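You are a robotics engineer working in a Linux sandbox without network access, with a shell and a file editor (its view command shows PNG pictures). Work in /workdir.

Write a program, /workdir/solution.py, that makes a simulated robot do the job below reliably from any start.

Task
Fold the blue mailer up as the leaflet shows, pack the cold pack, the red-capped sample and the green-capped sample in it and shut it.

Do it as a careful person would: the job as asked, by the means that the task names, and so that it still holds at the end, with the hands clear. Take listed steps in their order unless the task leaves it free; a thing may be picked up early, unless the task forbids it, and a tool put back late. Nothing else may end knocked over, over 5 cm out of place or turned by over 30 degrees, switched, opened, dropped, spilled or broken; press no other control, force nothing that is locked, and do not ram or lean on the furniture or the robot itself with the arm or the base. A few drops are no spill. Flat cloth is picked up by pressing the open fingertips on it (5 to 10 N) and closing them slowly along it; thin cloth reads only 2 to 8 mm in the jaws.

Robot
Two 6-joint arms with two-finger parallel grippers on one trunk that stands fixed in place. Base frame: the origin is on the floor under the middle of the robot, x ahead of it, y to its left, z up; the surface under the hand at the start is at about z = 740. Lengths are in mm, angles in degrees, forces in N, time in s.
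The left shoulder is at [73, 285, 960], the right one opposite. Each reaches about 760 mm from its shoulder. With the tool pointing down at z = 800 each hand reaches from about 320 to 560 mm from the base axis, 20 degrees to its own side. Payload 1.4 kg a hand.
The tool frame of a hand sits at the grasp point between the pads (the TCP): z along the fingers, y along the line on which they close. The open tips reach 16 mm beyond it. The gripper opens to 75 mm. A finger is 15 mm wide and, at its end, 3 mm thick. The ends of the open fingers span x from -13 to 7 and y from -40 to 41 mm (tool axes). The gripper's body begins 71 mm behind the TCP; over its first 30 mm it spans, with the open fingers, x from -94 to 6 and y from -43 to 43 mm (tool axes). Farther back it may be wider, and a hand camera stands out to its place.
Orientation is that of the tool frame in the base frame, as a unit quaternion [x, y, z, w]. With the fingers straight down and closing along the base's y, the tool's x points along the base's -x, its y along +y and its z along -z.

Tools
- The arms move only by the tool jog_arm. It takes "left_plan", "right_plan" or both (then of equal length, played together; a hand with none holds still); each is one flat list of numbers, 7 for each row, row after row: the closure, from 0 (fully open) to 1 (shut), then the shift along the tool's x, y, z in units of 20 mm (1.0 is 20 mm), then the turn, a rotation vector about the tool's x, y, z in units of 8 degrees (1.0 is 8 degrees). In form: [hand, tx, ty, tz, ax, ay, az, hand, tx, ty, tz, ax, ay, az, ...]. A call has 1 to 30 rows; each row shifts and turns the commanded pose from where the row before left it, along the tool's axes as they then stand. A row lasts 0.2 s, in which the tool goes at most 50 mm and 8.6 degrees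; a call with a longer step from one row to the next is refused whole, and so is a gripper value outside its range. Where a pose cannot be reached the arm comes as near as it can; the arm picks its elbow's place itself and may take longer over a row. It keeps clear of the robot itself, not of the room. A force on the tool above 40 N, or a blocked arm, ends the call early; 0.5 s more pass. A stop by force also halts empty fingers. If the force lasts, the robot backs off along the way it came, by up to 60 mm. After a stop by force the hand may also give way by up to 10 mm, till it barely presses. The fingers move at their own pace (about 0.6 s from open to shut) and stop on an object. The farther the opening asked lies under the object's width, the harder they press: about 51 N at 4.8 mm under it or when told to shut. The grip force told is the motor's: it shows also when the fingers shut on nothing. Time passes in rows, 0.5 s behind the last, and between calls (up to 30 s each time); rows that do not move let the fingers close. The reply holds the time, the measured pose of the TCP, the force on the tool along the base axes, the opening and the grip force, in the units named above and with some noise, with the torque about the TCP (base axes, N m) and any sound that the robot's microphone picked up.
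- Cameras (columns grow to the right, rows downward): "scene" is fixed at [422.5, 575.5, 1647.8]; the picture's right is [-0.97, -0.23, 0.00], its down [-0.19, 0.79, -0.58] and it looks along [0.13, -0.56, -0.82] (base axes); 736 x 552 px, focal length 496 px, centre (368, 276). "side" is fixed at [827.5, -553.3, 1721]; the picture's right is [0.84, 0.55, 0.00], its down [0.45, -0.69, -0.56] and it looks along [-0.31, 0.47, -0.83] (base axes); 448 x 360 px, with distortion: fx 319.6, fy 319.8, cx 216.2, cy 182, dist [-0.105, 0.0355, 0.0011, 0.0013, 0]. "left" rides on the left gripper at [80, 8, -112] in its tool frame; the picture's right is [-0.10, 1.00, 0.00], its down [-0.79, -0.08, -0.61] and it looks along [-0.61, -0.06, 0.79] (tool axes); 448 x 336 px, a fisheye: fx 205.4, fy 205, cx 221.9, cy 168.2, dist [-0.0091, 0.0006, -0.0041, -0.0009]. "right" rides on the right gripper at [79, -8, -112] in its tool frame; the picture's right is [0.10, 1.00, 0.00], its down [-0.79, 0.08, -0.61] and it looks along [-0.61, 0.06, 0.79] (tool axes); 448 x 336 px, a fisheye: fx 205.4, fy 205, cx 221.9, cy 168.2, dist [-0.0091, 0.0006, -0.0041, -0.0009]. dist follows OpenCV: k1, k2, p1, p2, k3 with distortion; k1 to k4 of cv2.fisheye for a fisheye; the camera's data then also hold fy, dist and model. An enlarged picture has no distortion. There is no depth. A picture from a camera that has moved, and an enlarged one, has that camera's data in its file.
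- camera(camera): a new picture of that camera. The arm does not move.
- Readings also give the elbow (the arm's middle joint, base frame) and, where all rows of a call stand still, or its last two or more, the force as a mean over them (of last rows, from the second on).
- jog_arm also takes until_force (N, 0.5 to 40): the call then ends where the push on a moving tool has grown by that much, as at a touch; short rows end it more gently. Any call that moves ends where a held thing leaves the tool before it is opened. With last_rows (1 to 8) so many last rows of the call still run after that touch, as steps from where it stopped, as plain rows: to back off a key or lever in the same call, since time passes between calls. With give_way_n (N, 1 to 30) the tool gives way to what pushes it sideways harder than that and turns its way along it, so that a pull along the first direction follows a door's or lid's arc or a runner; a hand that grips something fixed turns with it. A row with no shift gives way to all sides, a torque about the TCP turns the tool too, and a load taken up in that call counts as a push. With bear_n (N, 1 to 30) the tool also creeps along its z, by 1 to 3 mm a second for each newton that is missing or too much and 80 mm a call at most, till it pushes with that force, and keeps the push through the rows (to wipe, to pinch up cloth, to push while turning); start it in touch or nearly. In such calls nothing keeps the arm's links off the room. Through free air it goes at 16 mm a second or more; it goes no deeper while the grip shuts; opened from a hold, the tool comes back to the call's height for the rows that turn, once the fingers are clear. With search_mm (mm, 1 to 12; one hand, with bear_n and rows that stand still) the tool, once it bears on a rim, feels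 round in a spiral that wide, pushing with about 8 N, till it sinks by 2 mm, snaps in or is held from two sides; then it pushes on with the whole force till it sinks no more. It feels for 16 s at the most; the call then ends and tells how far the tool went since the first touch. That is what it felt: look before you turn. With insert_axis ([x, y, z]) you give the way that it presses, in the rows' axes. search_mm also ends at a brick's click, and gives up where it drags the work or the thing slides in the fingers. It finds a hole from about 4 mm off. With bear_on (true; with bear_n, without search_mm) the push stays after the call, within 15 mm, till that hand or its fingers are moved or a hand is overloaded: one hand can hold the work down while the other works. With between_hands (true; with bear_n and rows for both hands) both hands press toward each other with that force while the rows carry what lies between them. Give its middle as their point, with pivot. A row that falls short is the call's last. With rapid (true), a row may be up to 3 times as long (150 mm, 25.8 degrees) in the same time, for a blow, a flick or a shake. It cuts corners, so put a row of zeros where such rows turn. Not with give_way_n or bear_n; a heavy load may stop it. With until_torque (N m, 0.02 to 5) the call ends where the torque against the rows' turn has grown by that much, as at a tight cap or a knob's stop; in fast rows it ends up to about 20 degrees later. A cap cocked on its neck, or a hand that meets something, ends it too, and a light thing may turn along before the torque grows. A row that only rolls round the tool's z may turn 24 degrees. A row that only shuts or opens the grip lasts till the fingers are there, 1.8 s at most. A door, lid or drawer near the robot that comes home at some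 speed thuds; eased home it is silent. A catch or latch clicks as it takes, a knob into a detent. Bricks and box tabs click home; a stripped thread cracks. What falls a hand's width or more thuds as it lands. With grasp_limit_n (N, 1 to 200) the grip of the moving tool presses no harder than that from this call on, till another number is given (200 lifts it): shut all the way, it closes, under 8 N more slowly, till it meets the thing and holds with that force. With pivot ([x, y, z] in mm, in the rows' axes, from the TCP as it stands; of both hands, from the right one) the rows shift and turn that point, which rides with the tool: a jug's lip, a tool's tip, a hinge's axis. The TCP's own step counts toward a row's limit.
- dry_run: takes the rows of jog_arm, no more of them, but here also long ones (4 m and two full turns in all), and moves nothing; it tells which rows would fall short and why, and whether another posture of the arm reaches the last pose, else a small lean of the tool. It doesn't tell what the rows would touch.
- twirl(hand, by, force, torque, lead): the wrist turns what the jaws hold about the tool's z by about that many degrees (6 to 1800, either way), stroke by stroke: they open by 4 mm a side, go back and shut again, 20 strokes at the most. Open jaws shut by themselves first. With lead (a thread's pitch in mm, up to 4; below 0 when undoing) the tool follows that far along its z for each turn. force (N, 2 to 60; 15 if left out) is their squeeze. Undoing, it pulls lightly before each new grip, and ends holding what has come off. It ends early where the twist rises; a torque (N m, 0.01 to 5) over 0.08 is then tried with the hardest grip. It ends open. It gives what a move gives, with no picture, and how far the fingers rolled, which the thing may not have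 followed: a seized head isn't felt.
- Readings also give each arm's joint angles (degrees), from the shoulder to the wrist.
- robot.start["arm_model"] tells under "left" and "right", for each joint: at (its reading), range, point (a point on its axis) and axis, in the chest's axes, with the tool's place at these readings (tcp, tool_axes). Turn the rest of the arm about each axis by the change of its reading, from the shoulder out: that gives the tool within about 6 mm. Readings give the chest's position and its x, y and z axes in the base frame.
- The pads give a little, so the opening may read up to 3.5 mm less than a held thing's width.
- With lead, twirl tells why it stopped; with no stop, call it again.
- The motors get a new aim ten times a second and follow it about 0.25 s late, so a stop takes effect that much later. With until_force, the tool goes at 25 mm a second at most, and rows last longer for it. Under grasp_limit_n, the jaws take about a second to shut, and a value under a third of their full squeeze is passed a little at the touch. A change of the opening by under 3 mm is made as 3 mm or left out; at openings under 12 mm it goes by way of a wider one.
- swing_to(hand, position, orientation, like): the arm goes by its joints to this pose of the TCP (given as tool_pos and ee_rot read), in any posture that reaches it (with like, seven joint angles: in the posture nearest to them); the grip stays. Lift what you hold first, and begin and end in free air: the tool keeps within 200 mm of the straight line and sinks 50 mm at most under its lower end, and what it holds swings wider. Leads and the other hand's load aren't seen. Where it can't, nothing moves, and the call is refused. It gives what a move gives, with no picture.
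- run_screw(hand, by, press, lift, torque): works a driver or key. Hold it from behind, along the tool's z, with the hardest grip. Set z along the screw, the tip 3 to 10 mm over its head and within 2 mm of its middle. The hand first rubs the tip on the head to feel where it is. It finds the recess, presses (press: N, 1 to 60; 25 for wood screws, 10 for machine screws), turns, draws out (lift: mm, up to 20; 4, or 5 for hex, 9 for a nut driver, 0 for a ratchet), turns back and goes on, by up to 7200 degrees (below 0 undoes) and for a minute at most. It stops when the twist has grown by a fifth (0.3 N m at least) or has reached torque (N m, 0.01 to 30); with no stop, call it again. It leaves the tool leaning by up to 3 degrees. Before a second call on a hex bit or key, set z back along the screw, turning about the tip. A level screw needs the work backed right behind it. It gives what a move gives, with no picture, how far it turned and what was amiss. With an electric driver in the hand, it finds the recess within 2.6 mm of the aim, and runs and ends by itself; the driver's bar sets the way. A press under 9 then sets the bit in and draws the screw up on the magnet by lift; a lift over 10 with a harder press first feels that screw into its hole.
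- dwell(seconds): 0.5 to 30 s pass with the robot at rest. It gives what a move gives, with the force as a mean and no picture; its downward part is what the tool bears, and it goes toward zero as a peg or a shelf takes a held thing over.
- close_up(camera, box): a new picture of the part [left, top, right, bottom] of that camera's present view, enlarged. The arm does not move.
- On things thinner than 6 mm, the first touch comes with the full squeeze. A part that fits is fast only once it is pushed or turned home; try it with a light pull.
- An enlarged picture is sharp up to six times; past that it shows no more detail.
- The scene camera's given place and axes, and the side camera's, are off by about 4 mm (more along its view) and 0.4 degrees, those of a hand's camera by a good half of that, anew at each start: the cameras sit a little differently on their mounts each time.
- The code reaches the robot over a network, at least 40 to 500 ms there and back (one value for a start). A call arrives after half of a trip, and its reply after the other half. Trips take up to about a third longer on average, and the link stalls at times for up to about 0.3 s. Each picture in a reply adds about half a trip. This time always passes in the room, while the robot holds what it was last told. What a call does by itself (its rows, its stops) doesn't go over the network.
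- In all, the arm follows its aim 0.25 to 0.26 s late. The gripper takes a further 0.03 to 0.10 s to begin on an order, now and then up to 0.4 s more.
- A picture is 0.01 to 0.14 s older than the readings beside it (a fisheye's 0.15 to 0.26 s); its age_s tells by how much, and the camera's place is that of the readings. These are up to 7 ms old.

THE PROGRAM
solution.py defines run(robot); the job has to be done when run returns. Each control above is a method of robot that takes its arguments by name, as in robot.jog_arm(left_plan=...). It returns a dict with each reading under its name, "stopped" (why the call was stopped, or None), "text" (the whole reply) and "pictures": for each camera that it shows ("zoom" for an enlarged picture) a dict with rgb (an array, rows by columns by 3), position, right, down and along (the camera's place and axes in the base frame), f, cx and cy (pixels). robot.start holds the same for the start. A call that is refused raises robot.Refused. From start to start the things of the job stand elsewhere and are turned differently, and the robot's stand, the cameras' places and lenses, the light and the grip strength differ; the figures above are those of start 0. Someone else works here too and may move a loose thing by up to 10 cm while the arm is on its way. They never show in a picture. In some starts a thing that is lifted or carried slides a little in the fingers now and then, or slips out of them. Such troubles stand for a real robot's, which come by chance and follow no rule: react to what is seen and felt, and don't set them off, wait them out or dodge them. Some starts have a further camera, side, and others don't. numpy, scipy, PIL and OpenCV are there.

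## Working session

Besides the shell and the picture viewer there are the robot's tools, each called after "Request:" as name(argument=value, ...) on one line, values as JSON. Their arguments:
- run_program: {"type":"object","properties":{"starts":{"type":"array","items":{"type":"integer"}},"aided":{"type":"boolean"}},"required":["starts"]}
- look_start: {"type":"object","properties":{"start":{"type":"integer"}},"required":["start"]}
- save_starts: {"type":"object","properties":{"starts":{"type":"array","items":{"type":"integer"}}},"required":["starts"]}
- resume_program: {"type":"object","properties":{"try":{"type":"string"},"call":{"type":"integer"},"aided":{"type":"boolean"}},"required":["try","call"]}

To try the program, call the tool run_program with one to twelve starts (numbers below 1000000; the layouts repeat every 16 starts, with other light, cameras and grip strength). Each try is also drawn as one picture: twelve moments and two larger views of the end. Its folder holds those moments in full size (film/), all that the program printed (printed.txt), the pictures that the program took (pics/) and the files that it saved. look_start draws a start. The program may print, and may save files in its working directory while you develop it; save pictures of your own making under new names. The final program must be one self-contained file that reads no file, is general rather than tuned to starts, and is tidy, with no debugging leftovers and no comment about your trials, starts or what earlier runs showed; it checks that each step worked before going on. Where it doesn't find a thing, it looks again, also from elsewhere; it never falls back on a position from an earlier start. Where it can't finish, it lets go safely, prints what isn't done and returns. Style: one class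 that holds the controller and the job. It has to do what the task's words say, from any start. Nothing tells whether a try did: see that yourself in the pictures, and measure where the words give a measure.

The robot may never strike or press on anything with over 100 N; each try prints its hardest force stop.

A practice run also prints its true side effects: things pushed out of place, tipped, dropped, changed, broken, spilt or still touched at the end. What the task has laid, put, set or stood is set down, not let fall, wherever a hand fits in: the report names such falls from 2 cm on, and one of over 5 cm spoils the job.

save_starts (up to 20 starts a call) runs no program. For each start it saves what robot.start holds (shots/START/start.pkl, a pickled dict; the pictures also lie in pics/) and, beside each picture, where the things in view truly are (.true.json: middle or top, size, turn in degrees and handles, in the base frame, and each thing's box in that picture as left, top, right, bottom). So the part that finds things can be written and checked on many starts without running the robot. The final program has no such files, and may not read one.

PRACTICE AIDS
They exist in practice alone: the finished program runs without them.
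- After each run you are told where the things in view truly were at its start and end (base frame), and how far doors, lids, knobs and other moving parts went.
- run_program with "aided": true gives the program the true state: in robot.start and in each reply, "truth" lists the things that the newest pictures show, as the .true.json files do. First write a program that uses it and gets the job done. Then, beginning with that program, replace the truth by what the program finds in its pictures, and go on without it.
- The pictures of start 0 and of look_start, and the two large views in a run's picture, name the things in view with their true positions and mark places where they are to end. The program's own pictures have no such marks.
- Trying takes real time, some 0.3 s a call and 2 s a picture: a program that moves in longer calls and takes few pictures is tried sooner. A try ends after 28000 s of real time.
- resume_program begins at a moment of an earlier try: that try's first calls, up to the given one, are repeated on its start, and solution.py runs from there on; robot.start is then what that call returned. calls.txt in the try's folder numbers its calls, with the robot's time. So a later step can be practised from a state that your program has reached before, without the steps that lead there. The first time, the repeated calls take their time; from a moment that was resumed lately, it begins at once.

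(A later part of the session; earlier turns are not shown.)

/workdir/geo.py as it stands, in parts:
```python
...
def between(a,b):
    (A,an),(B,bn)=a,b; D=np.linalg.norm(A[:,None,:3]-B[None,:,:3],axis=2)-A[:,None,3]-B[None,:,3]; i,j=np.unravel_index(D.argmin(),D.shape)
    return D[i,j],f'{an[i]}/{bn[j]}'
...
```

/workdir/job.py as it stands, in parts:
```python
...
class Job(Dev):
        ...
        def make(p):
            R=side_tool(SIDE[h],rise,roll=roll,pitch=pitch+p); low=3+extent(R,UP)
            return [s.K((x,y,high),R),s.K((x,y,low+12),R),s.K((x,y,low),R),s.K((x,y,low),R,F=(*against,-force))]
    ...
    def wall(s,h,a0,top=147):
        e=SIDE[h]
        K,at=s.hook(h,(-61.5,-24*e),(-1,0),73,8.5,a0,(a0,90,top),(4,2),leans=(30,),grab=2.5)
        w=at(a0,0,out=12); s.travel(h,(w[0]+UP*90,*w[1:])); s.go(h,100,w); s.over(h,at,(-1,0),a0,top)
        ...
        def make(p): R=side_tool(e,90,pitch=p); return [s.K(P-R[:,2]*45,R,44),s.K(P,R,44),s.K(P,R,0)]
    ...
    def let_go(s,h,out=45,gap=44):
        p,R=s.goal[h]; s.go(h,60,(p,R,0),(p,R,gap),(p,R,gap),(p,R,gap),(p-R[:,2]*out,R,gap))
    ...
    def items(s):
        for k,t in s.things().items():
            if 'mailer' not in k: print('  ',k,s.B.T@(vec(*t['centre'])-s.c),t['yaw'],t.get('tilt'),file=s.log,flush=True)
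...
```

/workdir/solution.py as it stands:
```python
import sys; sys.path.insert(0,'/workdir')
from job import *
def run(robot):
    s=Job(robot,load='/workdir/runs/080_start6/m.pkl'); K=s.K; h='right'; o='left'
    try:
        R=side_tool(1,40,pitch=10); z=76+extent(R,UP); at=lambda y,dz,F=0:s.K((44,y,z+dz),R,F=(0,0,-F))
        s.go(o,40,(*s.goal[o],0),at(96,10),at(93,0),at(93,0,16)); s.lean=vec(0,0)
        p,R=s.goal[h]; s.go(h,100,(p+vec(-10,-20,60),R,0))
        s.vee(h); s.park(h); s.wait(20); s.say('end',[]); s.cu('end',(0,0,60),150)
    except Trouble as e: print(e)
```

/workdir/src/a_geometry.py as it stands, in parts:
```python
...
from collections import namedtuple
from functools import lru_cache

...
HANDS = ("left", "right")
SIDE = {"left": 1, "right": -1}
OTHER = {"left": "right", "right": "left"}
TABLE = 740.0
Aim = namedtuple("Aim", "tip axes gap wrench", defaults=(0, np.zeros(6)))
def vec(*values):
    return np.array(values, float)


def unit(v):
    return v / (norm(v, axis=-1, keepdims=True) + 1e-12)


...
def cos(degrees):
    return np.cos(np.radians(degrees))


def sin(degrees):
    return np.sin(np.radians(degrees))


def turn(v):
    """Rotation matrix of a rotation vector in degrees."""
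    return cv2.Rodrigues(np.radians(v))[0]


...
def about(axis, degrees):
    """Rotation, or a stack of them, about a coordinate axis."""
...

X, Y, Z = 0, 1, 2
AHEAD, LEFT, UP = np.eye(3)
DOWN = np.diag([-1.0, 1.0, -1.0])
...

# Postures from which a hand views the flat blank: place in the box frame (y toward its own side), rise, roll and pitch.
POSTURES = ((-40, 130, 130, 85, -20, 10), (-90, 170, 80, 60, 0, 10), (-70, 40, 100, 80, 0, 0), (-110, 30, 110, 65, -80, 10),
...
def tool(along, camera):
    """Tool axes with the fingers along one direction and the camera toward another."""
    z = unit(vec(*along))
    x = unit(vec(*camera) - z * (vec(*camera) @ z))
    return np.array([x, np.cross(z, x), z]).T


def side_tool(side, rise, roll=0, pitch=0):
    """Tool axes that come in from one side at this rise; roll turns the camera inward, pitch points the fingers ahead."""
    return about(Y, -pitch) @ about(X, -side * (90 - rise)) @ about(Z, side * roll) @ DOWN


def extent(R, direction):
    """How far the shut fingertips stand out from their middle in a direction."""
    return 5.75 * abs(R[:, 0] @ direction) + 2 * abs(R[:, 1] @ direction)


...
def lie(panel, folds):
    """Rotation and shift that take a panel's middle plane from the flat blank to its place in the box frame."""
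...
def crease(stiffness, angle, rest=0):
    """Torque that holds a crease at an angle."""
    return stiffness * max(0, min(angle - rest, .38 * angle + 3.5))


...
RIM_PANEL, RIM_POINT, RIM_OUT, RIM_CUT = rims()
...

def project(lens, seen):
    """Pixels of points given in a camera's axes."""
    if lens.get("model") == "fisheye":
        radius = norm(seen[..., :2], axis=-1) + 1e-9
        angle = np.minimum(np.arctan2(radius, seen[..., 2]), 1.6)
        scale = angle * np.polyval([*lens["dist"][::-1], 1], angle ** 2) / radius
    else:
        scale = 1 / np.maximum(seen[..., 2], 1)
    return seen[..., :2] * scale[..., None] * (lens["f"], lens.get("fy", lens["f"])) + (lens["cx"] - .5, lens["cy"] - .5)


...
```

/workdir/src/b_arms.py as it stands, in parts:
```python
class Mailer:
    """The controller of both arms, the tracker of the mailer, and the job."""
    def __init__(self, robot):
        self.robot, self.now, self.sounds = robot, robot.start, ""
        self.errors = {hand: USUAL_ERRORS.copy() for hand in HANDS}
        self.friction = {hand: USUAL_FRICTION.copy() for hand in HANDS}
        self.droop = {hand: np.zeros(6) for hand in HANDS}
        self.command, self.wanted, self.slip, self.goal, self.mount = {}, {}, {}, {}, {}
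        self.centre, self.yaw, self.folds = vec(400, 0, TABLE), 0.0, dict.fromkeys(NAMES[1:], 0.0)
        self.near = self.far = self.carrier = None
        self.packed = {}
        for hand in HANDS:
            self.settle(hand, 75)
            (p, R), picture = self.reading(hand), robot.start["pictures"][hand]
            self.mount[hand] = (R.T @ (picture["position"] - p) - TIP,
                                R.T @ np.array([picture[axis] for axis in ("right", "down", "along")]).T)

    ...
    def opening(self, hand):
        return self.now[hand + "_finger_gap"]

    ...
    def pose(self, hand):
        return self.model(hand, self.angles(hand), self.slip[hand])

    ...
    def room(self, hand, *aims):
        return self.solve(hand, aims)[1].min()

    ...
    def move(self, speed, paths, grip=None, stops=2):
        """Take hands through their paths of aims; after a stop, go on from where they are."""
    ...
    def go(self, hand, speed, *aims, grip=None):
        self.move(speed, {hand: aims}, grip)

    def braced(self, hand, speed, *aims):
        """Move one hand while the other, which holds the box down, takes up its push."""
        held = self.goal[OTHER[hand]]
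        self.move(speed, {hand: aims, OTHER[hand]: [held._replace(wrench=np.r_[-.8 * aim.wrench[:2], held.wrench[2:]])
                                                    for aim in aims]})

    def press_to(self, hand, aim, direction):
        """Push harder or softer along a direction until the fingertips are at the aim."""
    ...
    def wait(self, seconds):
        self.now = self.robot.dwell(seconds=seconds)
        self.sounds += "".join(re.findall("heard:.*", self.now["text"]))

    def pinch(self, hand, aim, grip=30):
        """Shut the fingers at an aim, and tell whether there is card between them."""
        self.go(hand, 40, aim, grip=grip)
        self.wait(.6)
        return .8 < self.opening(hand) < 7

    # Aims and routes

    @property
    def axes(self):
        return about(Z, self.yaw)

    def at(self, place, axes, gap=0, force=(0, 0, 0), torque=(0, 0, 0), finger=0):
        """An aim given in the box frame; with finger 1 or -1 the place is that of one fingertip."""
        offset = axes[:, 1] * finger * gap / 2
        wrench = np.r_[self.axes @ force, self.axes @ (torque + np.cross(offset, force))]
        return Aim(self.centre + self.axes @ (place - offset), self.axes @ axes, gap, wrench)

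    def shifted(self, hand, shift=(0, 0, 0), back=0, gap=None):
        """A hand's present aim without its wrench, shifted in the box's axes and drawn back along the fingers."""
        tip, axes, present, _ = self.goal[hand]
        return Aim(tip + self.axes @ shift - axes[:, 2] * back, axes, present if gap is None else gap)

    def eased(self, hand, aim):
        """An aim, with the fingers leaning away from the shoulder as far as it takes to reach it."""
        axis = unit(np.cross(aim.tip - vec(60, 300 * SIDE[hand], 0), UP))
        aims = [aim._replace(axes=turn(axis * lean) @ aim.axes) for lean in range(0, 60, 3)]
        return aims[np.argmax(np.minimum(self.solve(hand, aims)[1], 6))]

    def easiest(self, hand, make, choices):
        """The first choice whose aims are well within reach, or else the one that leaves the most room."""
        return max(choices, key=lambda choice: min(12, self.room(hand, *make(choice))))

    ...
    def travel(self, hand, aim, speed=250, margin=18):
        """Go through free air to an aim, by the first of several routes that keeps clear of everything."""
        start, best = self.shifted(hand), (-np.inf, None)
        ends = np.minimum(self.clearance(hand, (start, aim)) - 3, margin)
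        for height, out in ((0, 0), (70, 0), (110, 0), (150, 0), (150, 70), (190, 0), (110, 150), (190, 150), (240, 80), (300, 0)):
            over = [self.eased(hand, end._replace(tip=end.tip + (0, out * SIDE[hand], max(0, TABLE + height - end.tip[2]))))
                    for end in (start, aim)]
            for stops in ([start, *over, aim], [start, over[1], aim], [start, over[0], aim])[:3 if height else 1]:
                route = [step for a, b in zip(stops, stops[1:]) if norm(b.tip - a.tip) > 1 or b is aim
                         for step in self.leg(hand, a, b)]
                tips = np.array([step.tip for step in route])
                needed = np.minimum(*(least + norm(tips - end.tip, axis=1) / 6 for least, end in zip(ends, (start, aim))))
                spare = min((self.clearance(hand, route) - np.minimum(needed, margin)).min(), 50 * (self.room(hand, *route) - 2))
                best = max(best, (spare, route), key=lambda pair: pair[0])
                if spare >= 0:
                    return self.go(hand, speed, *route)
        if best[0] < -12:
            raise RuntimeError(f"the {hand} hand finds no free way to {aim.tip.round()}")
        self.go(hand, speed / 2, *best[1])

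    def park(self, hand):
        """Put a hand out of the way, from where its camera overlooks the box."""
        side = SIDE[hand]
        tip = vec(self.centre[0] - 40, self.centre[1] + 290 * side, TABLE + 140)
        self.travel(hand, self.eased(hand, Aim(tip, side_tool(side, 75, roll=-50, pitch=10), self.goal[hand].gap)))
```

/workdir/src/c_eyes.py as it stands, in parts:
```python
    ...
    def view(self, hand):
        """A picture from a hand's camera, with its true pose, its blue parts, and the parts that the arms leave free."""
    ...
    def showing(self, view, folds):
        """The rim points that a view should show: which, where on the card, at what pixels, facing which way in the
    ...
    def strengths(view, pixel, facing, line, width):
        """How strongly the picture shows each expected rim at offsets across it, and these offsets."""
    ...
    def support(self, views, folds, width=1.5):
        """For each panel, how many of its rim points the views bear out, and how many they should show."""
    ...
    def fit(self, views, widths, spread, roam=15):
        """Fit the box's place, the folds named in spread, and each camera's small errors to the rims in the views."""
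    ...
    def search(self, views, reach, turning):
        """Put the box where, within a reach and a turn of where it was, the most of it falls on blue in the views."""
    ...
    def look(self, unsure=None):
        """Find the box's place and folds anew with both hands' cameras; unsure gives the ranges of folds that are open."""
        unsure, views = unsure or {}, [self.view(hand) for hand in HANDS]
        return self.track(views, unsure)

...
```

View /tmp/a.png

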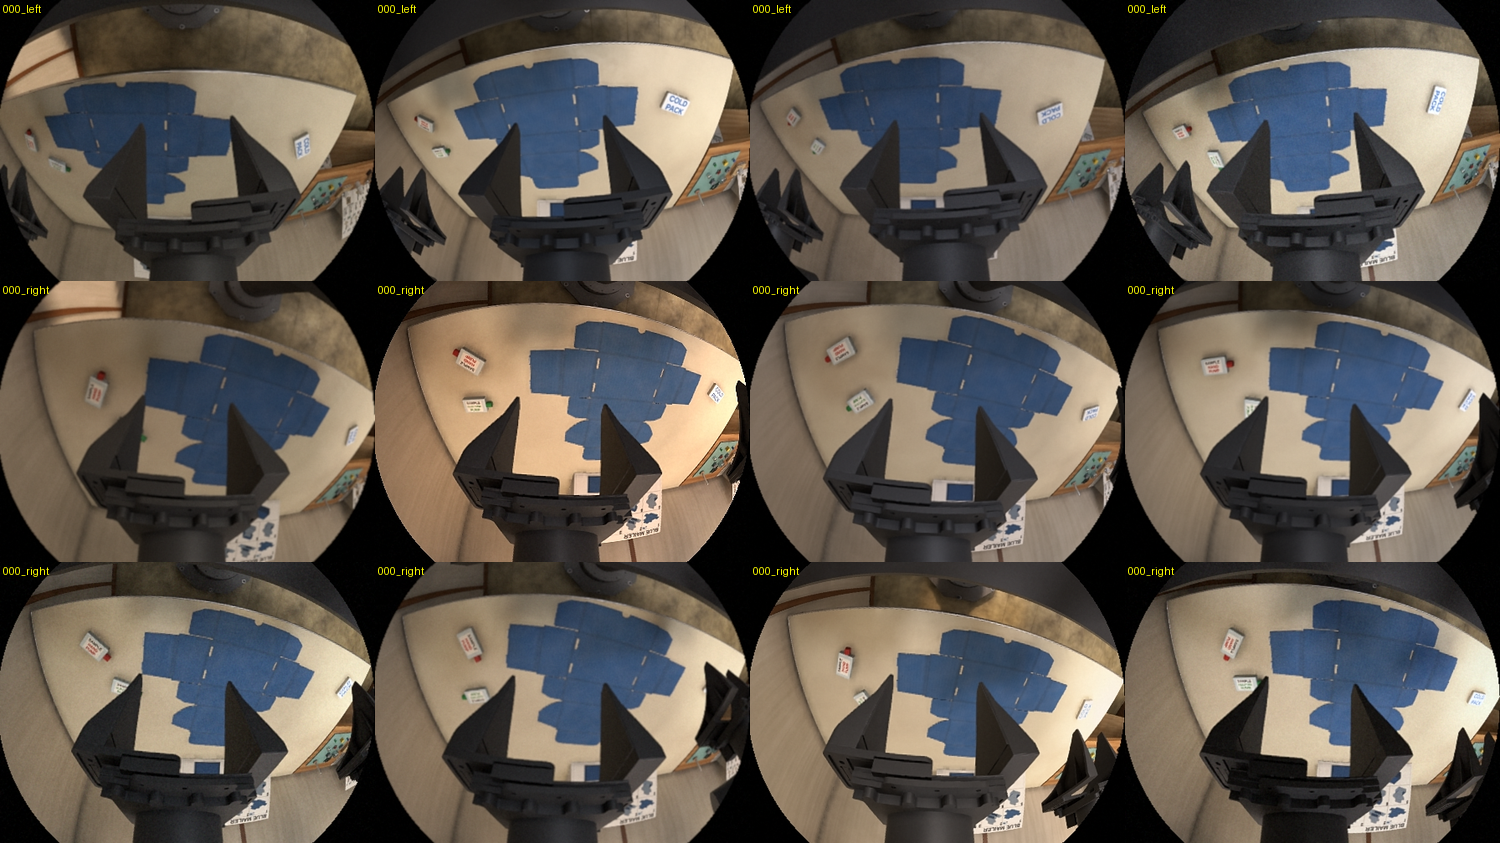

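```bash
cd /workdir && cat > src/d_fold.py <<'E'

    # Folding the tray

    @staticmethod
    def until(done, act, failure, tries=3):
        """Act until a check passes, a few times at the most."""
        for _ in range(tries):
            if not done():
                act()
        if not done():
            raise RuntimeError(failure)

    def inspect(self, hand, ranges):
        """Take a hand away and look at the folds that it worked on, each given as least, expected and most."""
        self.folds.update({name: expected for name, (_, expected, _) in ranges.items()})
        self.park(hand)
        self.look(ranges)

    def pressing(self, hand, x, y, force, rise=70, roll=0):
        """Aims that bring shut fingertips down on flat card: above it, touching, and pressing; y is toward the hand."""
        def aims(pitch):
            R = side_tool(SIDE[hand], rise, roll, pitch)
            place = vec(x, y * SIDE[hand], 3 + extent(R, UP))
            return self.at(place + 14 * UP, R), self.at(place, R), self.at(place, R, force=-force * UP)

        return aims(self.easiest(hand, aims, range(0, 48, 8)))

    def hold(self, hand, *spot):
        """Hold the box down with one hand, leaving the other one free."""
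        above, *down = self.pressing(hand, *spot)
        if norm(self.goal[hand].tip - down[0].tip) > 6:
            self.park(OTHER[hand])
            self.travel(hand, above)
            self.go(hand, 30, *down)

    def slide(self):
        """Draw the flat blank to where both hands reach all of it, as far as the things beside it leave room."""
        blank, (x, y) = RIM_POINT[RIM_CUT], self.centre[:2]
        things = np.concatenate([centre + footprint(name) @ about(Z, yaw).T for name, (centre, yaw) in self.things.items()])

        def cost(place):
            ways = [place * t + self.centre * (1 - t) + blank @ about(Z, self.yaw * (1 - t)).T for t in (1, .5)]
            squeeze = max(0, 14 - cKDTree(things).query(np.concatenate(ways))[0].min())
            return norm(abs(place[:2]) - WORK_PLACE) + 20 * squeeze + .3 * abs(place[1] - y)

        place = min((vec(x + dx, y + dy, TABLE) for dx in range(-50, 71, 10) for dy in range(-60, 61, 10)), key=cost)

        def draw():
            for hand in HANDS:
                self.travel(hand, self.pressing(hand, 0, 135, 8)[0])
            down = {hand: self.pressing(hand, 0, 135, 8)[1:] for hand in HANDS}
            self.move(30, down)
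            self.centre, self.yaw = place, 0.0
            paths = {}
            for hand in HANDS:
                start, end = down[hand][1], self.pressing(hand, 0, 135, 8)[2]
                pull = start.wrench + np.r_[4 * unit(end.tip - start.tip), 0, 0, 0]
                paths[hand] = start._replace(wrench=pull), end._replace(wrench=pull), end
            self.move(40, paths)
            self.park(HANDS[0])
            self.inspect(HANDS[1], {})

        self.look()
        self.until(lambda: norm(self.centre - place) < 14 and abs(self.yaw) < 3.5, draw, "the blank does not slide")
        self.near, self.far = HANDS[::1 if self.centre[1] > 0 else -1]

    def hook(self, hand, hinge, way, length, stiffness, rest, angles, tilts=(30, 8), leans=range(0, 40, 8), grab=2):
        """Aims for one open finger at a flap's free edge: by distance and height from its crease, and by fold angle."""
        hinge, way = vec(*hinge, 0), vec(*way, 0)
        camera = -AHEAD if way[1] else LEFT * SIDE[hand]

        def spot(out, up, push=0, lift=0, gap=55, tilt=tilts[1]):
            R = turn(np.cross(UP, camera) * lean) @ tool(-UP * cos(tilt) - way * sin(tilt), camera)
            return self.at(hinge + way * out + UP * (up + 5.75 * abs(R[2, 0]) + .3), R, gap, UP * lift - way * push,
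                           finger=np.sign(R[:, 1] @ way))

        def under(angle, load=1, gap=None, out=0):
            c, s, tilt = cos(angle), sin(angle), np.interp(angle, (35, 82), tilts)
            push, slant = load * np.interp(angle, (0, 40, 80), (grab, grab * .75, 0)), max(angle, 90 - tilt)
            lift, depth = load * crease(stiffness, angle, rest) / (length - np.interp(angle, (80, 95), (0, 13))), min(16, length * s)
            return spot(length * c + 1.5 * s - depth * cos(slant) + out, length * s + 1.5 - 1.5 * c - depth * sin(slant),
                        push * c + lift * s, lift * c - push * s, np.interp(angle, (60, 90), (55, 32)) if gap is None else gap, tilt)

        for lean in leans:
            if self.room(hand, spot(length + 10, 90), *map(under, angles)) > 12:
                break
        return spot, under

    def pry(self, hand, hinge, length, stiffness, now, top, first=45):
        """Stand up a flap at the hand's side: bend it off the table by friction on its edge, then get under it."""
        way = LEFT * SIDE[hand]
        spot, under = self.hook(hand, hinge, way[:2], length, stiffness, 0, (10, 45, 90, top))
        self.travel(hand, spot(length + 10, 14))
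        if now < 14:
            self.go(hand, 30, spot(length + 6, 0), spot(length + 6, 0, 0, -3))
            self.braced(hand, 20, spot(length, 0, 4, -3), spot(length, 0, 8, -3))
            radius = length + (self.pose(hand)[0] - self.goal[hand].tip) @ self.axes @ way

            def arc(angle, push=7):
                return spot(radius * cos(angle), radius * sin(angle), push * cos(.65 * angle), -push * sin(.65 * angle))

            self.braced(hand, 35, *map(arc, range(0, first + 1, 5)))
            self.braced(hand, 60, arc(first, 0), spot(length + 8, length * .7), spot(length + 10, 10, tilt=30))
        self.braced(hand, 30, spot(length + 8, 0, tilt=30), spot(length + 8, 0, 0, -2, tilt=30), spot(length - 7, 0, 2, -2, tilt=30))
        self.braced(hand, 35, *map(under, range(12, 83, 7)))
        return under

    def overfold(self, hand, under, way, start, top):
        """Push a flap far past upright and hold it there, so that it springs back to upright."""
        self.braced(hand, 40, *map(under, [*np.arange(start, top, 6), top]))
        self.press_to(hand, under(top), UP * cos(top) - way * sin(top))
        self.wait(6)
        self.braced(hand, 60, *(under(angle, max(0, (angle - 88) / (top - 88)), 32) for angle in np.linspace(top, 72, 10)))

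    def start_front(self):
        """Bend the front wall off the table by the near ear."""
        hand, side = self.near, SIDE[self.near]
        ear = "front ear", side

        def on_ear(angle, gap=0, load=1):
            Q, shift = lie(ear, {"front": angle, ear: 82})
            pitch, normal, place = 20 - angle, Q[:, 2] * -side, shift + Q @ vec(-98, 143 * side, 0)
            along = vec(sin(pitch), 0, -cos(pitch))
            along -= normal * (along @ normal)
            R, arm = tool(along, np.cross(normal * np.sign(normal[1]), along)), (place - (-61.5, 0, 1.5)) * (1, 0, 1)
            return self.at(place + R[:, 2] * 6, R, gap, load * np.cross(LEFT, arm) / (arm @ arm) * (15 + angle))

        self.hold(self.far, -40, 45, 18)
        self.pry(hand, (-82, 95 * side), 57.4, .93, self.folds[ear], 82)
        self.go(hand, 40, on_ear(0, 30, 0))
        if self.pinch(hand, on_ear(0, 0, 0), 20):
            self.go(hand, 30, *map(on_ear, range(0, 46, 3)))
            self.wait(3)
            self.go(hand, 40, on_ear(35), on_ear(25, 0, 0))
        self.let_go(hand, 30)
        self.inspect(hand, {"front": (0, 23, 42), ear: (0, 47, 75)})

    def flatten_ear(self):
        """Press the near front ear back, since a bent ear would jam the wall."""
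        hand, ear = self.near, ("front ear", SIDE[self.near])

        def on_ear(angle, clear=0):
            Q, shift = lie(ear, {"front": self.folds["front"], ear: angle})
            return self.at(shift + Q @ vec(-95, 140 * SIDE[hand], 1.5 + clear) + 1.5 * UP, DOWN, 0, Q[:, 2] * (0 if clear else -.6))

        start = self.folds[ear]
        self.travel(hand, on_ear(start, 14))
        self.go(hand, 50, *map(on_ear, np.linspace(start, -4, 6)))
        self.wait(8)
        self.go(hand, 60, on_ear(25, 14))
        self.inspect(hand, {"front": (0, 17, 35), ear: (-6, 11, 45)})

    def push_front(self, hand, top):
        """Push the front wall from outside: far over, to crease it, or just upright, where its crease then holds it."""
        now, creased = self.folds["front"], top < 100
        _, under = self.hook(hand, (-61.5, -24 * SIDE[hand]), (-1, 0), 73, 3 if creased else 8.5, 76 if creased else now,
                             (now, 90, top), (4, 2), (30,), 0 if creased else 2.5)
        self.travel(hand, under(now - 8 * creased, 0, out=12))
        if creased:
            self.go(hand, 40, *map(under, (70, 80, top, 80, 70)))
        else:
            self.overfold(hand, under, -AHEAD, now, top)
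        self.inspect(hand, {"front": (12, 84, 100)})

    def raise_front(self):
        def push():
            self.hold(self.far, 20, 84, 15, 58, 10)
            self.push_front(self.near, 147)

        self.until(lambda: self.folds["front"] > 12, self.start_front, "the front wall does not come off the table", 4)
        self.until(lambda: self.folds["front ear", SIDE[self.near]] < 18, self.flatten_ear, "the front ear stays bent")
        self.until(lambda: self.folds["front"] > 74, push, "the front wall does not stay up")

    def fold_front_ear(self, hand):
        ear, side = ("front ear", SIDE[hand]), SIDE[hand]
        R = side_tool(side, 90, roll=40, pitch=8)

        def on_ear(angle, clear=0):
            Q, shift = lie(ear, {"front": self.folds["front"], ear: angle})
            push = 0 if clear else np.interp(angle, (0, 90, 170), (.12, .8, 1.35))
            return self.at(shift + Q @ vec(-99.5, 139 * side, -1.5 - clear - extent(R, Q[:, 2])), R, 0, Q[:, 2] * push)

        def push():
            self.hold(OTHER[hand], 10, 70, 15, 62, 5)
            self.travel(hand, on_ear(self.folds[ear], 16))
            self.go(hand, 50, *map(on_ear, np.linspace(self.folds[ear], 160, 20)))
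            self.press_to(hand, on_ear(160), self.axes.T @ unit(on_ear(160).wrench[:3]))
            self.wait(6)
            self.go(hand, 60, *(on_ear(angle, 2) for angle in np.linspace(160, 70, 10)))
            self.inspect(hand, {"front": (58, 70, 94), ear: (0, 90, 112)})

        self.until(lambda: self.folds[ear] > 80, push, "a front ear does not stay folded")

    def fold_back_ear(self, hand):
        ear, side = ("back ear", SIDE[hand]), SIDE[hand]

        def flip():
            self.hold(OTHER[hand], 78, 62, 15, 65)
            self.overfold(hand, self.pry(hand, (84, 95 * side), 57.4, .93, self.folds[ear], 155), LEFT * side, 82, 155)
            self.inspect(hand, {ear: (0, 91, 112)})

        self.until(lambda: self.folds[ear] > 76, flip, "a back ear does not stay folded", 4)

    def raise_side(self, hand):
        """Take a side strip by its end and crease the outer wall, so that the strip stands off the table."""
        side = SIDE[hand]
        outer, top, inner = (("outer", side), ("top", side), ("inner", side))

        def lift():
            self.hold(OTHER[hand], 0, 10, 16, 82)
            end = self.pry(hand, (0, 175 * side), 75, 2.5, self.folds[top] + self.folds[inner], 82, 55)(82, 1, 0)
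            pitch = np.degrees(np.arcsin(self.axes[:, 0] @ end.axes[:, 2]))

            def on_end(angle, rise, load=1):
                Q, shift = lie(inner, {outer: angle, top: (rise - angle) / 2, inner: (rise - angle) / 2})
                return self.at(shift + Q @ vec(0, 235 * side, 0), side_tool(side, rise, pitch=pitch), 0,
                               vec(0, -side * sin(angle), cos(angle)) * load * crease(5, angle) / 73)

            if self.pinch(hand, end):
                self.go(hand, 50, *(on_end(angle, np.interp(angle, (0, 45, 85), (82, 68, 78))) for angle in range(15, 86, 5)))
                self.wait(2)
                self.go(hand, 60, on_end(65, 66, .5), on_end(46, 58, 0))
            self.let_go(hand, 30)
            self.inspect(hand, {outer: (0, 41, 60), inner: (-10, 13, 50)})

        self.until(lambda: self.folds[outer] > 25, lift, "a side wall does not come off the table", 4)

    def fold_ears(self):
        self.fold_front_ear(self.near)
        self.fold_back_ear(self.near)
        self.fold_back_ear(self.far)
        self.fold_front_ear(self.far)

    def raise_sides(self):
        def nudge():
            self.hold(self.near, 20, 55, 12, 72)
            self.push_front(self.far, 90)

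        self.raise_side(self.far)
        self.until(lambda: self.folds["front"] > 80, nudge, "the front wall leans outward")
        self.raise_side(self.near)

    def take_back_ear(self, hand, up, deep, pitches):
        """Pinch a back ear at a height up the back wall and a depth from it."""
        def aims(pitch):
            Q, shift = lie("back", self.folds)
            R, place = side_tool(SIDE[hand], 90, pitch=pitch), shift + Q @ vec(61.5 + up, 95 * SIDE[hand], deep)
            return self.at(place - R[:, 2] * 45, R, 44), self.at(place, R, 44), self.at(place, R)

        above, astride, shut = aims(self.easiest(hand, aims, pitches))
        self.travel(hand, above)
        self.go(hand, 80, astride)
        if not self.pinch(hand, shut, 200):
            raise RuntimeError("a back ear is missed")

    def bearing(self, hand, angle, by=0, load=1):
        """The aim of a hand on a back ear, turned on with the wall, that holds the wall at an angle and the floor down."""
        hinge, Q, weight = self.centre + self.axes @ vec(61.5, 60 * SIDE[hand], 1.5), turn(-self.axes[:, 1] * by), -5 * UP
        tip = hinge + Q @ (self.goal[hand].tip - hinge)
        torque = np.cross(hinge - tip, weight) - self.axes[:, 1] * crease(8, angle)
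        return Aim(tip, Q @ self.goal[hand].axes, 0, load * np.r_[weight, torque])

    def raise_back(self):
        """Raise the back wall by its ears, hand over hand; the near hand goes on holding it."""
        def turn_to(angle):
            now = self.folds["back"]
            self.go(self.near, 40, *(self.bearing(self.near, a, a - now) for a in np.linspace(now, angle, 9)))
            self.folds["back"] = angle
            self.look({"back": (angle - 24, angle, angle + 9), "lid": (-15, -3, 9)})

        def pass_to(hand, *grip):
            angle, other = self.folds["back"], OTHER[hand]
            self.take_back_ear(hand, *grip)
            self.move(40, {hand: [self.bearing(hand, angle)], other: [self.bearing(other, angle, load=0)]})
            self.let_go(other, 44)

        self.park(self.far)
        self.take_back_ear(self.near, 40, 32, (4, 8, 12))
        turn_to(50)
        pass_to(self.far, 38, 36, (16, 22, 28, 34))
        self.look({"back": (30, self.folds["back"], 60)})
        pass_to(self.near, 52, 28, (10, 14))
        self.park(self.far)
        self.until(lambda: 86 < self.folds["back"] < 91, lambda: turn_to(88), "the back wall does not stand upright", 5)

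    def roll(self, hand):
        """Roll a side strip over the ears with one finger while the other backs it, and press its tabs into the slots."""
        side = SIDE[hand]
        outer, top, inner = (("outer", side), ("top", side), ("inner", side))
        start, bent, upright = self.folds[outer], self.folds[top] + self.folds[inner], side_tool(side, 90, pitch=35)

        def on_inner(angle, curl, radius, clear=0):
            Q, shift = lie(inner, {outer: angle, top: curl / 2, inner: curl / 2})
            place = shift + Q @ vec(10, (178 + radius) * side, -2.5 - clear)
            tilt = np.interp(angle + curl, (60, 110, 180, 225, 270), (50, 48, 28, 15, 0))
            gap = np.clip((100.3 - side * place[1]) / cos(tilt) + max(0, 90 - curl) / 2, 0, 68) if angle >= 90 else 30
            force = Q[:, 2] * ((crease(5, angle, start - 8) + 40) / (radius + 73) if curl <= 30 else 170 / (radius + 6.7 * cos(curl / 2)))
            force[1] = -side * max(-side * force[1], 2) if curl > 70 else force[1]
            return self.at(place, about(X, -side * tilt) @ upright, gap, force * (clear == 0), finger=-side)

        def astride(gap, height, press=0):
            return self.at((10, (100.3 - gap / 2) * side, height), upright, gap, -press * UP, np.cross(upright @ (6, 0, -80), -press * UP))

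        self.travel(hand, on_inner(start, bent, 40, 14))
        self.braced(hand, 50, *(on_inner(a, np.interp(a, (start, 90), (bent, 30)), 40) for a in np.linspace(start, 90, 8)))
        self.braced(hand, 30, *between(on_inner, (90, 30, 40), (90, 90, 48), (90, 136, 52), (90, 150, 62)))
        self.sounds = ""
        for gap in (40, 26, 20, 15, 12):
            self.go(hand, 30, astride(gap, 10), grip=200)
        for press in (10, 18, 24, 28, 32):
            self.go(hand, 30, astride(12, 15, press))
            if self.sounds.count("click") > 1:
                break
        self.go(hand, 30, astride(12, 15), astride(12, 25))
        self.folds.update({outer: 90, top: 90, inner: 90})
        if "click" not in self.sounds:
            raise RuntimeError("an inner wall does not click into its slots")

    def roll_sides(self):
        self.roll(self.far)
        self.go(self.far, 30, self.shifted(self.far, gap=0), grip=25)
        self.let_go(self.near, 44)
        self.inspect(self.near, {"back": (78, 87, 93)})
        self.roll(self.near)
        for hand in HANDS:
            self.let_go(hand, 30, 110)
        self.park(self.far)
        self.inspect(self.near, {"back": (81, 88, 93), "front": (81, 88, 93), "lid": (-15, -3, 9)})
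E
cat > src/f_shut.py <<'E'

    # Shutting the lid

    def on_wing(self, hand, lid, fold, gap=0, back=0, share=0):
        """The aim of a hand on a wing's upper edge, bearing a share of the lid's spring."""
        side, folds = SIDE[hand], {"back": 89, "lid": lid, ("wing", SIDE[hand]): fold}
        (Q, shift), across = lie(("wing", side), folds), lie("lid", folds)[0][:, 0]
        R, place = tool(Q @ vec(-cos(33), -side * sin(33), 0), Q[:, 1] * side), shift + Q @ vec(210.5, 136 * side, 0)
        return self.at(place - R[:, 2] * back, R, gap, -UP * share * crease(12, lid) / max(40, 62 - place[0]),
                       across * side * crease(6, fold) * (share > 0))

    def on_tuck(self, hand, lid, tuck, lid_torque=0, tuck_torque=0, gap=0, back=0):
        """The aim of a hand on the tuck flap's side, loading the lid's crease and the flap's with these torques."""
        Q, shift = lie("tuck", {"back": 90, "lid": lid, "tuck": tuck})
        R, force = tool(Q @ vec(-sin(78), -SIDE[hand] * cos(78), 0), Q[:, 1] * SIDE[hand]), UP * (tuck_torque - lid_torque) / (121 * sin(lid))
        return self.at(shift + Q @ vec(301.5, 48 * SIDE[hand], 0) - R[:, 2] * back, R, gap, force,
                       -LEFT * tuck_torque - np.cross(Q[:, 0] * 46, force))

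    def fold_wings(self):
        """Pinch both wings, draw the box between the hands, fold the wings, and tip the lid till the walls catch them."""
        lid = self.folds["lid"] + self.folds["back"] - 89
        for hand in HANDS:
            self.travel(hand, self.on_wing(hand, lid, 0, 36, 50))
        self.move(60, {hand: [self.on_wing(hand, lid, 0, 36)] for hand in HANDS})
        self.move(40, {hand: [self.on_wing(hand, lid, 0)] for hand in HANDS}, grip=30)
        self.wait(.6)
        if not all(.8 < self.opening(hand) < 7 for hand in HANDS):
            raise RuntimeError("a wing is missed")
        self.centre, self.yaw = vec(*SHUT_PLACE, TABLE), 0.0
        self.move(40, {hand: [self.on_wing(hand, 0, 0)] for hand in HANDS})
        self.look()
        self.move(40, {hand: [self.on_wing(hand, 0, fold, share=.5) for fold in np.linspace(0, 98, 15)] for hand in HANDS})
        self.move(40, {hand: [self.on_wing(hand, lid, 98, share=.5) for lid in np.linspace(0, 42, 9)] for hand in HANDS})
        self.folds.update({"back": 89, "lid": 42, ("wing", 1): 92, ("wing", -1): 92})
        self.look({"lid": (30, 42, 51)})

    def leave_wing(self, hand):
        self.go(hand, 40, self.on_wing(hand, 42, 91))
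        self.let_go(hand, 14)
        self.go(hand, 150, self.shifted(hand, (0, 80 * SIDE[hand], 15)))

    def anchor(self, hand):
        """Hold the box down by the top of a side wall, beside the lid."""
        R = side_tool(SIDE[hand], 40, pitch=10)

        def on_wall(y, up, force=0):
            return self.at((44, y * SIDE[hand], 76 + extent(R, UP) + up), R, force=-force * UP)

        def press():
            self.travel(hand, on_wall(115, 18))
            self.go(hand, 40, on_wall(96, 10), on_wall(93, 0), on_wall(93, 0, 16))

        self.until(lambda: norm(self.pose(hand)[0] - on_wall(93, 0).tip) < 9, press, "the box cannot be held down")

    def crease_lid(self):
        """Take the lid over by the tuck flap, crease it with the wings inside, and give the flap a first bend."""
        hand, other = HANDS[::-1]
        on_tuck = partial(self.on_tuck, hand)
        self.go(other, 40, self.on_wing(other, 42, 96, share=1))
        self.leave_wing(hand)
        self.travel(hand, on_tuck(41, 0, gap=40, back=50))
        self.go(hand, 60, on_tuck(41, 0, gap=40))
        if not self.pinch(hand, on_tuck(41, 0)):
            raise RuntimeError("the tuck flap is missed")
        self.go(hand, 40, on_tuck(42, 0, 220))
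        self.leave_wing(other)
        self.inspect(other, {"lid": (30, 42, 51)})
        self.go(hand, 35, *between(on_tuck, (42, 0, 220), (70, 0, 380)))
        self.folds["lid"] = 70
        self.look({"lid": (52, 70, 79)})
        self.anchor(other)
        self.braced(hand, 35, *between(on_tuck, (70, 0, 380, 0), (55, 20, 0, 280), (34, 47, -150, 330)))
        self.wait(5)
        self.braced(hand, 35, *between(on_tuck, (34, 47, -150, 330), (46, 24, 100, 0)))
        self.let_go(hand, 40)
        self.inspect(hand, {"lid": (24, 44, 72), "tuck": (0, 20, 45)})

    def crease_tuck(self):
        """Fold the tuck flap over by its edge, with the sloping backs of the shut fingers."""
        hand = HANDS[1]

        def on_edge(lid, tuck, tuck_torque=0, lid_torque=0, clear=0):
            Q, shift = lie("tuck", {"back": 90, "lid": lid, "tuck": tuck})
            R, normal = about(Y, -np.interp(lid + tuck, (70, 155), (12, 36))) @ DOWN, tuck_torque / 65
            along = np.clip((normal * (65 + 121 * cos(tuck)) - lid_torque) / (121 * sin(tuck) + 1), -normal, 3 * normal)
            place = shift + Q @ vec(320.5, -64 * SIDE[hand], -1.5) + R @ vec(16.3 + .74 * clear, 0, 11.8 - .67 * clear)
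            return self.at(place, R, 0, Q[:, 2] * normal - Q[:, 0] * along)

        def push():
            lid, tuck = self.folds["lid"], self.folds["tuck"]
            self.travel(hand, on_edge(lid, tuck, clear=22))
            self.go(hand, 40, on_edge(lid, tuck, clear=2))
            self.braced(hand, 35, *between(on_edge, (lid, tuck, 0, 0), (lid + 1, tuck + 3, 120, 150), (lid + 2, tuck + 18, 190, 150),
                                           (48, max(60, tuck + 22), 210, 150), (48, 85, 210, 100), (46, 111, 220, 0)))
            self.wait(3)
            self.braced(hand, 35, *(on_edge(46, tuck, 220 * max(0, tuck - 70) / 38, clear=(108 - tuck) * .15)
                                    for tuck in np.linspace(108, 50, 8)))
            self.inspect(hand, {"lid": (24, 46, 72), "tuck": (9, 63, 84)})

        self.until(lambda: self.folds["tuck"] > 48, push, "the tuck flap does not stay folded")

    def shut_lid(self):
        """With one finger on the tuck flap and one on the lid, steer the flap in behind the front wall; press the lid home."""
        hand, other = HANDS[::-1]

        def spanning(pitch):
            across = vec(cos(pitch), 0, sin(pitch))
            return across, np.cross(across, LEFT), turn(across * -32 * SIDE[hand]) @ tool(np.cross(LEFT, across), LEFT * SIDE[hand])

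        def astride(lid, tuck, pitch, tuck_torque=0, lid_torque=0, spare=75, up=0):
            folds = {"back": 89, "lid": lid, "tuck": tuck}
            (L, origin), (Q, shift), (across, above, R) = lie("lid", folds), lie("tuck", folds), spanning(pitch)
            place = shift + Q @ vec(293.5, -50 * SIDE[hand], -1.5)
            gap = min(75, spare - (1.5 + (place - origin) @ L[:, 2]) / (across @ L[:, 2]))
            return self.at(place + across * gap / 2 + above * (up + 3), R, gap, Q[:, 2] * tuck_torque / 38 + L[:, 2] * lid_torque / 97)

        def on_lid(lid, force, pitch, gap):
            (L, origin), (across, above, R) = lie("lid", {"back": 89, "lid": lid}), spanning(pitch)
            return self.at(origin + L @ vec(231.5, -50 * SIDE[hand], -1.5) - across * gap / 2 + 3 * above, R, gap, L[:, 2] * force)

        lid, tuck = self.folds["lid"], self.folds["tuck"]
        self.travel(hand, astride(lid, tuck, 20, up=40))
        self.go(hand, 60, astride(lid, tuck, 20, up=8))
        keys = ((lid, tuck, 20, 0, 0, 75), (lid, tuck + 3, 20, 60, 0, 75), (lid + 1, 85, 22, 130, 0, 75), (lid + 1, 100, 25, 165, 0, 60),
                (lid + 1, 113, 30, 200, 0, 20), (lid + 1, 113, 30, 200, 0, 0), (lid + 6, 113, 35, 200, 250, 0),
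                (60, 113, 42, 200, 300, 0), (68, 112, 48, 190, 330, 0))
        for pair in zip(keys, keys[1:]):
            self.braced(hand, 35, *between(astride, *pair))
        gap = self.goal[hand].gap
        self.braced(hand, 35, *between(on_lid, (68, 3.5, 48, gap), (69, 3.5, 35, gap + 14), (70, 3.5, 20, 72), (78, 4, 20, 72)))
        self.folds.update(lid=78, tuck=100)
        self.go(other, 40, self.shifted(other), self.shifted(other, (0, 25 * SIDE[other], 20)))
        self.park(other)
        self.go(hand, 35, *between(on_lid, (78, 4, 20, 72), (90, 7, 20, 72), (90, 12, 20, 72)))
        self.wait(8)
        self.lift_off(hand, 40)
        self.inspect(hand, {"lid": (36, 90, 96), "tuck": (60, 90, 114)})
        if self.folds["lid"] < 85:
            raise RuntimeError("the lid does not stay shut")

    # The job

    def steps(self):
        return (("find the mailer and the things", self.survey), ("slide the blank into reach", self.slide),
                ("raise the front wall", self.raise_front), ("fold the ears", self.fold_ears),
                ("raise the side walls", self.raise_sides), ("raise the back wall", self.raise_back),
                ("roll the inner walls", self.roll_sides), ("pack the three things", self.pack),
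                ("fold the wings", self.fold_wings), ("crease the lid", self.crease_lid),
                ("fold the tuck flap", self.crease_tuck), ("shut the lid", self.shut_lid))

    def withdraw(self):
        """Let go of whatever the hands hold and take them away, as far as that can be done."""
        for act in (lambda hand: self.let_go(hand, min(75, self.opening(hand) + 12), 30), self.park):
            for hand in HANDS:
                with suppress(RuntimeError, self.robot.Refused):
                    act(hand)

    def run(self):
        steps = self.steps()
        for k, (_, step) in enumerate(steps):
            try:
                step()
            except (RuntimeError, self.robot.Refused) as trouble:
                self.withdraw()
                print(f"Stopped because {trouble}. Not done:", ", ".join(name for name, _ in steps[k:]))
                return
        print("The mailer is folded, packed and shut.")


def run(robot):
    Mailer(robot).run()
E
python3 - <<'E'
import re
p='/workdir/src/a_geometry.py'; s=open(p).read()
s=s.replace("from functools import lru_cache","from contextlib import suppress\nfrom functools import lru_cache, partial")
s=s.replace('''X, Y, Z = 0, 1, 2
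''','''def between(make, *keys):
    """The aims that a function makes of values running evenly from each key to the next."""
    keys = np.array(keys, float)
    return [make(*(a + (b - a) * t)) for a, b in zip(keys, keys[1:]) for t in np.linspace(0, 1, 6)[1:]]


X, Y, Z = 0, 1, 2
''')
s=s.replace('''# Postures from''','''# Where the box stands best for folding (to either side of the middle) and for shutting.
WORK_PLACE, SHUT_PLACE = vec(410, 60), vec(435, 0)
# The things to pack: length, width and height.
PACK, RED, GREEN = "cold pack", "red-capped sample", "green-capped sample"
SIZES = {PACK: (90, 52, 16), RED: (88, 46, 17), GREEN: (88, 46, 17)}

# Postures from''')
s=s.replace('''def project(lens''','''def footprint(name):
    """Points that cover a thing's place on the table, from its middle."""
    return np.mgrid[-.5:.5:13j, -.5:.5:7j, 0:1].reshape(3, -1).T * SIZES[name]


def project(lens''')
open(p,'w').write(s)
p='/workdir/src/b_arms.py'; s=open(p).read()
s=s.replace("        self.packed = {}\n","        self.things, self.packed = {}, {}\n")
s=s.replace('''    # Aims and routes
''','''    def let_go(self, hand, gap, back=45):
        """Take the load off a hand, open it, and draw it back along its fingers."""
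        self.go(hand, 60, self.shifted(hand), *[self.shifted(hand, gap=gap)] * 4, self.shifted(hand, back=back, gap=gap))

    def lift_off(self, hand, height=14):
        self.go(hand, 60, self.shifted(hand), self.shifted(hand, UP * height))

    # Aims and routes
''')
s=s.replace('''        start, best = self.shifted(hand), (-np.inf, None)
''','''        if self.goal[hand].wrench[2] < -3:
            self.lift_off(hand)
        start, best = self.shifted(hand), (-np.inf, None)
''')
s=s.replace('''        self.travel(hand, self.eased(hand, Aim(tip, side_tool(side, 75, roll=-50, pitch=10), self.goal[hand].gap)))
''','''        if norm(tip - self.goal[hand].tip) > 15:
            self.travel(hand, self.eased(hand, Aim(tip, side_tool(side, 75, roll=-50, pitch=10), self.goal[hand].gap)))
''')
open(p,'w').write(s)
E
sed -n '/^def run/,$p' runs/065_start6/solution.py | cut -c1-300; grep -v '^left \[\|^right \[' runs/069_start6/log.txt | sed 's/\[ */[/g; s/  */ /g' | cut -c1-200 | head -40
```

```text
def run(robot):
    s=Job(robot,load='/workdir/runs/060_start6/e.pkl'); K=s.K
    try:
        s.curl('right',41,13); s.let_go('left',60,30); s.say('left off'); s.box()
        p,R=s.goal['left']; s.go('left',150,s.eased('left',(p+vec(-20,90,70),R,20))); s.save('f')
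        s.curl('left',41,13); s.snap('hand','left')
        s.go('left',40,(*s.goal['left'],50)); s.wait(1); s.say('open',[]); s.snap('hand','left')
    except Trouble as e: print(e)
546 at l[18.8 435.9 6.6] e[0.6 -2.8 -0. ] F[-0.3 1.6 -3.1] box[399 69 741] 1 t0
550 gap 51.8 15.5 l[18.5 436.7 5.6] e[0.3 -2. -1. ] F[-0.5 1.1 -1.9] box[399 69 741] 1 t0
560 in l[-4. 35.4 34.4] e[-1. 0.7 -0.2] F[1.1 -0.3 -2.6] box[399 69 741] 1 t0
562 down 51.8 l[-1.7 47.5 13.4] e[1.3 -1.1 0.8] F[0.5 0.1 -0.6] box[399 69 741] 1 t0
 near left {'inner+/fing': 5}
564 open 57.0 l[-1.5 47.9 13.7] e[1.5 -0.7 1. ] F[0.7 0.1 -2.1] box[399 69 741] 1 t0
 near left {'top+/fing': 3, 'inner+/fing': 3}
 cold pack [7.8 46.7 11. ] 1.0 0
 red-capped sample [-73.5 -355.6 8. ] -31.0 0
 green-capped sample [94.8 -344.5 8. ] -165.0 0
576 at r[-83.2 -351.7 4.7] e[-3.8 0. -1.9] F[2. -0.5 -5.8] box[399 69 741] 1 t0
580 gap 45.9 11.6 r[-83.1 -352. 4. ] e[-3.7 -0.2 -2.6] F[0.9 -0.3 -2.9] box[399 69 741] 1 t0
589 in r[-7.6 -39.9 32.2] e[-4.6 -2.9 -2.5] F[0.7 0.2 -1.2] box[399 69 741] 1 t0
590 down 45.9 r[-5.5 -54.2 10.8] e[-2.4 -2.2 -1.5] F[0.3 0. 0.2] box[399 68 741] 2 t0
 near right {'front ear-/fing': 5, 'top-/fing': 2}
592 open 50.7 r[-5.6 -54.2 10.7] e[-2.5 -2.2 -1.6] F[0.3 0. 0.3] box[399 66 741] 2 t0
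 near right {'front ear-/fing': 3, 'outer-/fing': 4, 'top-/fing': 0, 'inner-/fing': 0}
 cold pack [6.7 45.7 11. ] 1.0 0
 red-capped sample [4.4 -54.3 11. ] 2.0 0
 green-capped sample [94.8 -344.5 8. ] -165.0 0
601 at r[82.9 -346.6 6.1] e[-1.5 -2.3 -0.5] F[1.9 0.8 -4.6] box[399 66 741] 2 t0
605 gap 45.9 11.2 r[81.9 -346.3 3.7] e[-2.4 -2. -2.9] F[0.8 0.5 -2.3] box[399 66 741] 2 t0
613 in r[-6.4 -3.7 30.8] e[-3.4 -1.7 -3.9] F[1. 0.4 -1.7] box[399 66 741] 2 t0
614 down 45.9 r[-5.7 -5. 19.8] e[-2.7 -2.1 10.7] F[2.7 1.9 -7.5] box[399 66 741] 2 t0
617 open 50.7 r[-4.3 -3.6 20.1] e[-1.3 -0.6 11. ] F[2.7 1.9 -7.9] box[399 66 741] 2 t0
 cold pack [8.1 48.4 11. ] 1.0 0
 red-capped sample [5.5 -52.6 11. ] 2.0 0
 green-capped sample [3.2 -4.4 11. ] -178.0 0
```

```bash
cd /workdir && cat > src/e_pack.py <<'E'

    # Packing
E
cat > build.sh <<'E'
#!/bin/bash
cd /workdir; (cat src/a_geometry.py; echo; cat src/b_arms.py; echo; cat src/c_eyes.py src/d_fold.py src/e_pack.py src/f_shut.py) > mailer.py; python3 -m pyflakes mailer.py 2>/dev/null; python3 -c "import mailer"
E
chmod +x build.sh; ./build.sh
cat > u1.py <<'E'
import pickle,json,time,sys
from mailer import *
np.set_printoptions(precision=1,suppress=True,linewidth=200)
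class Fake:
    class Refused(Exception): pass
    def __init__(s,start): s.start=start
    def camera(s,camera): return {'pictures':{camera:s.start['pictures'][camera]}}
def load(n):
    st=pickle.load(open(f'shots/{n}/start.pkl','rb')); t={}
    for c in ('scene','left','right'):
        j=json.load(open(f'shots/{n}/pics/000_{c}.true.json')); t.update({x['name']:x for x in (j if isinstance(j,list) else j['things'])})
    return Mailer(Fake(st)),t
def draw(m,v,folds=None):
    o=cv2.resize(v['lens']['rgb'][...,::-1],None,fx=2,fy=2); o=(o*(.6+.4*cv2.resize(v['free'],None,fx=2,fy=2))[...,None]).astype('u1')
    panel,_,px,fa,line=m.showing(v,folds or m.folds); st=m.strengths(v,px,fa,line,1.5)[0].max(1)
    for p,s,l in zip(px,st,line): cv2.circle(o,tuple(int(x) for x in p*2+1),2,((0,255,255) if l else (0,255,0)) if s>.07 else ((255,0,255) if l else (0,0,255)),-1)
    return o
if __name__=='__main__':
    ims=[]
    for n in range(16):
        m,t=load(n); t0=time.time(); V=[m.view(h) for h in HANDS]; m.search(V,220,24); t1=time.time(); b=t['blue mailer']
        o=f"{n} {m.centre[:2]-b['centre'][:2]} {m.yaw-b['yaw']-90:.1f} {t1-t0:.1f}s"
        for v in V:
            v['slack']=20; m.fit([v],(30,30,22,14,8,4,3,3),{},roam=.01); f,e=m.support([v],m.folds); o+=f" {f.sum():.0f}/{e.sum():.0f}"
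            if n in(0,3,9): ims.append(draw(m,v))
        print(o,f"{time.time()-t1:.1f}s")
    cv2.imwrite('/tmp/a.png',cv2.resize(np.vstack([np.hstack(ims[0::2]),np.hstack(ims[1::2])]),None,fx=.6,fy=.6,interpolation=cv2.INTER_AREA))
E
python3 u1.py
```

```text
0 [18.4  6.1] 0.0 0.4s 185/211 204/220 0.2s
1 [3.3 5.1] 1.0 0.3s 252/266 253/265 0.2s
2 [11.6 -1.3] 6.0 0.3s 256/262 248/253 0.2s
3 [-5.3 23.3] 2.0 0.3s 245/257 247/258 0.2s
4 [ 2.9 23.6] 0.0 0.3s 227/249 194/220 0.2s
5 [12.  8.] -1.0 0.3s 237/252 258/263 0.2s
6 [-2.1 -7.6] 6.0 0.3s 239/249 234/249 0.2s
7 [9.  4.1] -1.0 0.3s 198/234 203/216 0.2s
8 [23.6 19. ] 1.0 0.3s 231/243 246/254 0.2s
9 [ 6.7 -2.6] 4.0 0.3s 242/252 248/259 0.2s
10 [ 7.  23.9] -2.0 0.3s 249/256 248/257 0.2s
11 [-4.7 -8.6] -1.0 0.3s 226/249 232/249 0.2s
12 [ -5.6 -14.7] 0.0 0.3s 249/261 249/262 0.2s
13 [ 0.4 -2.6] 1.0 0.3s 207/236 243/254 0.2s
14 [13.6 17.6] -2.0 0.3s 232/242 228/244 0.2s
15 [-3.  41.1] 0.0 0.3s 264/267 250/262 0.2s
```

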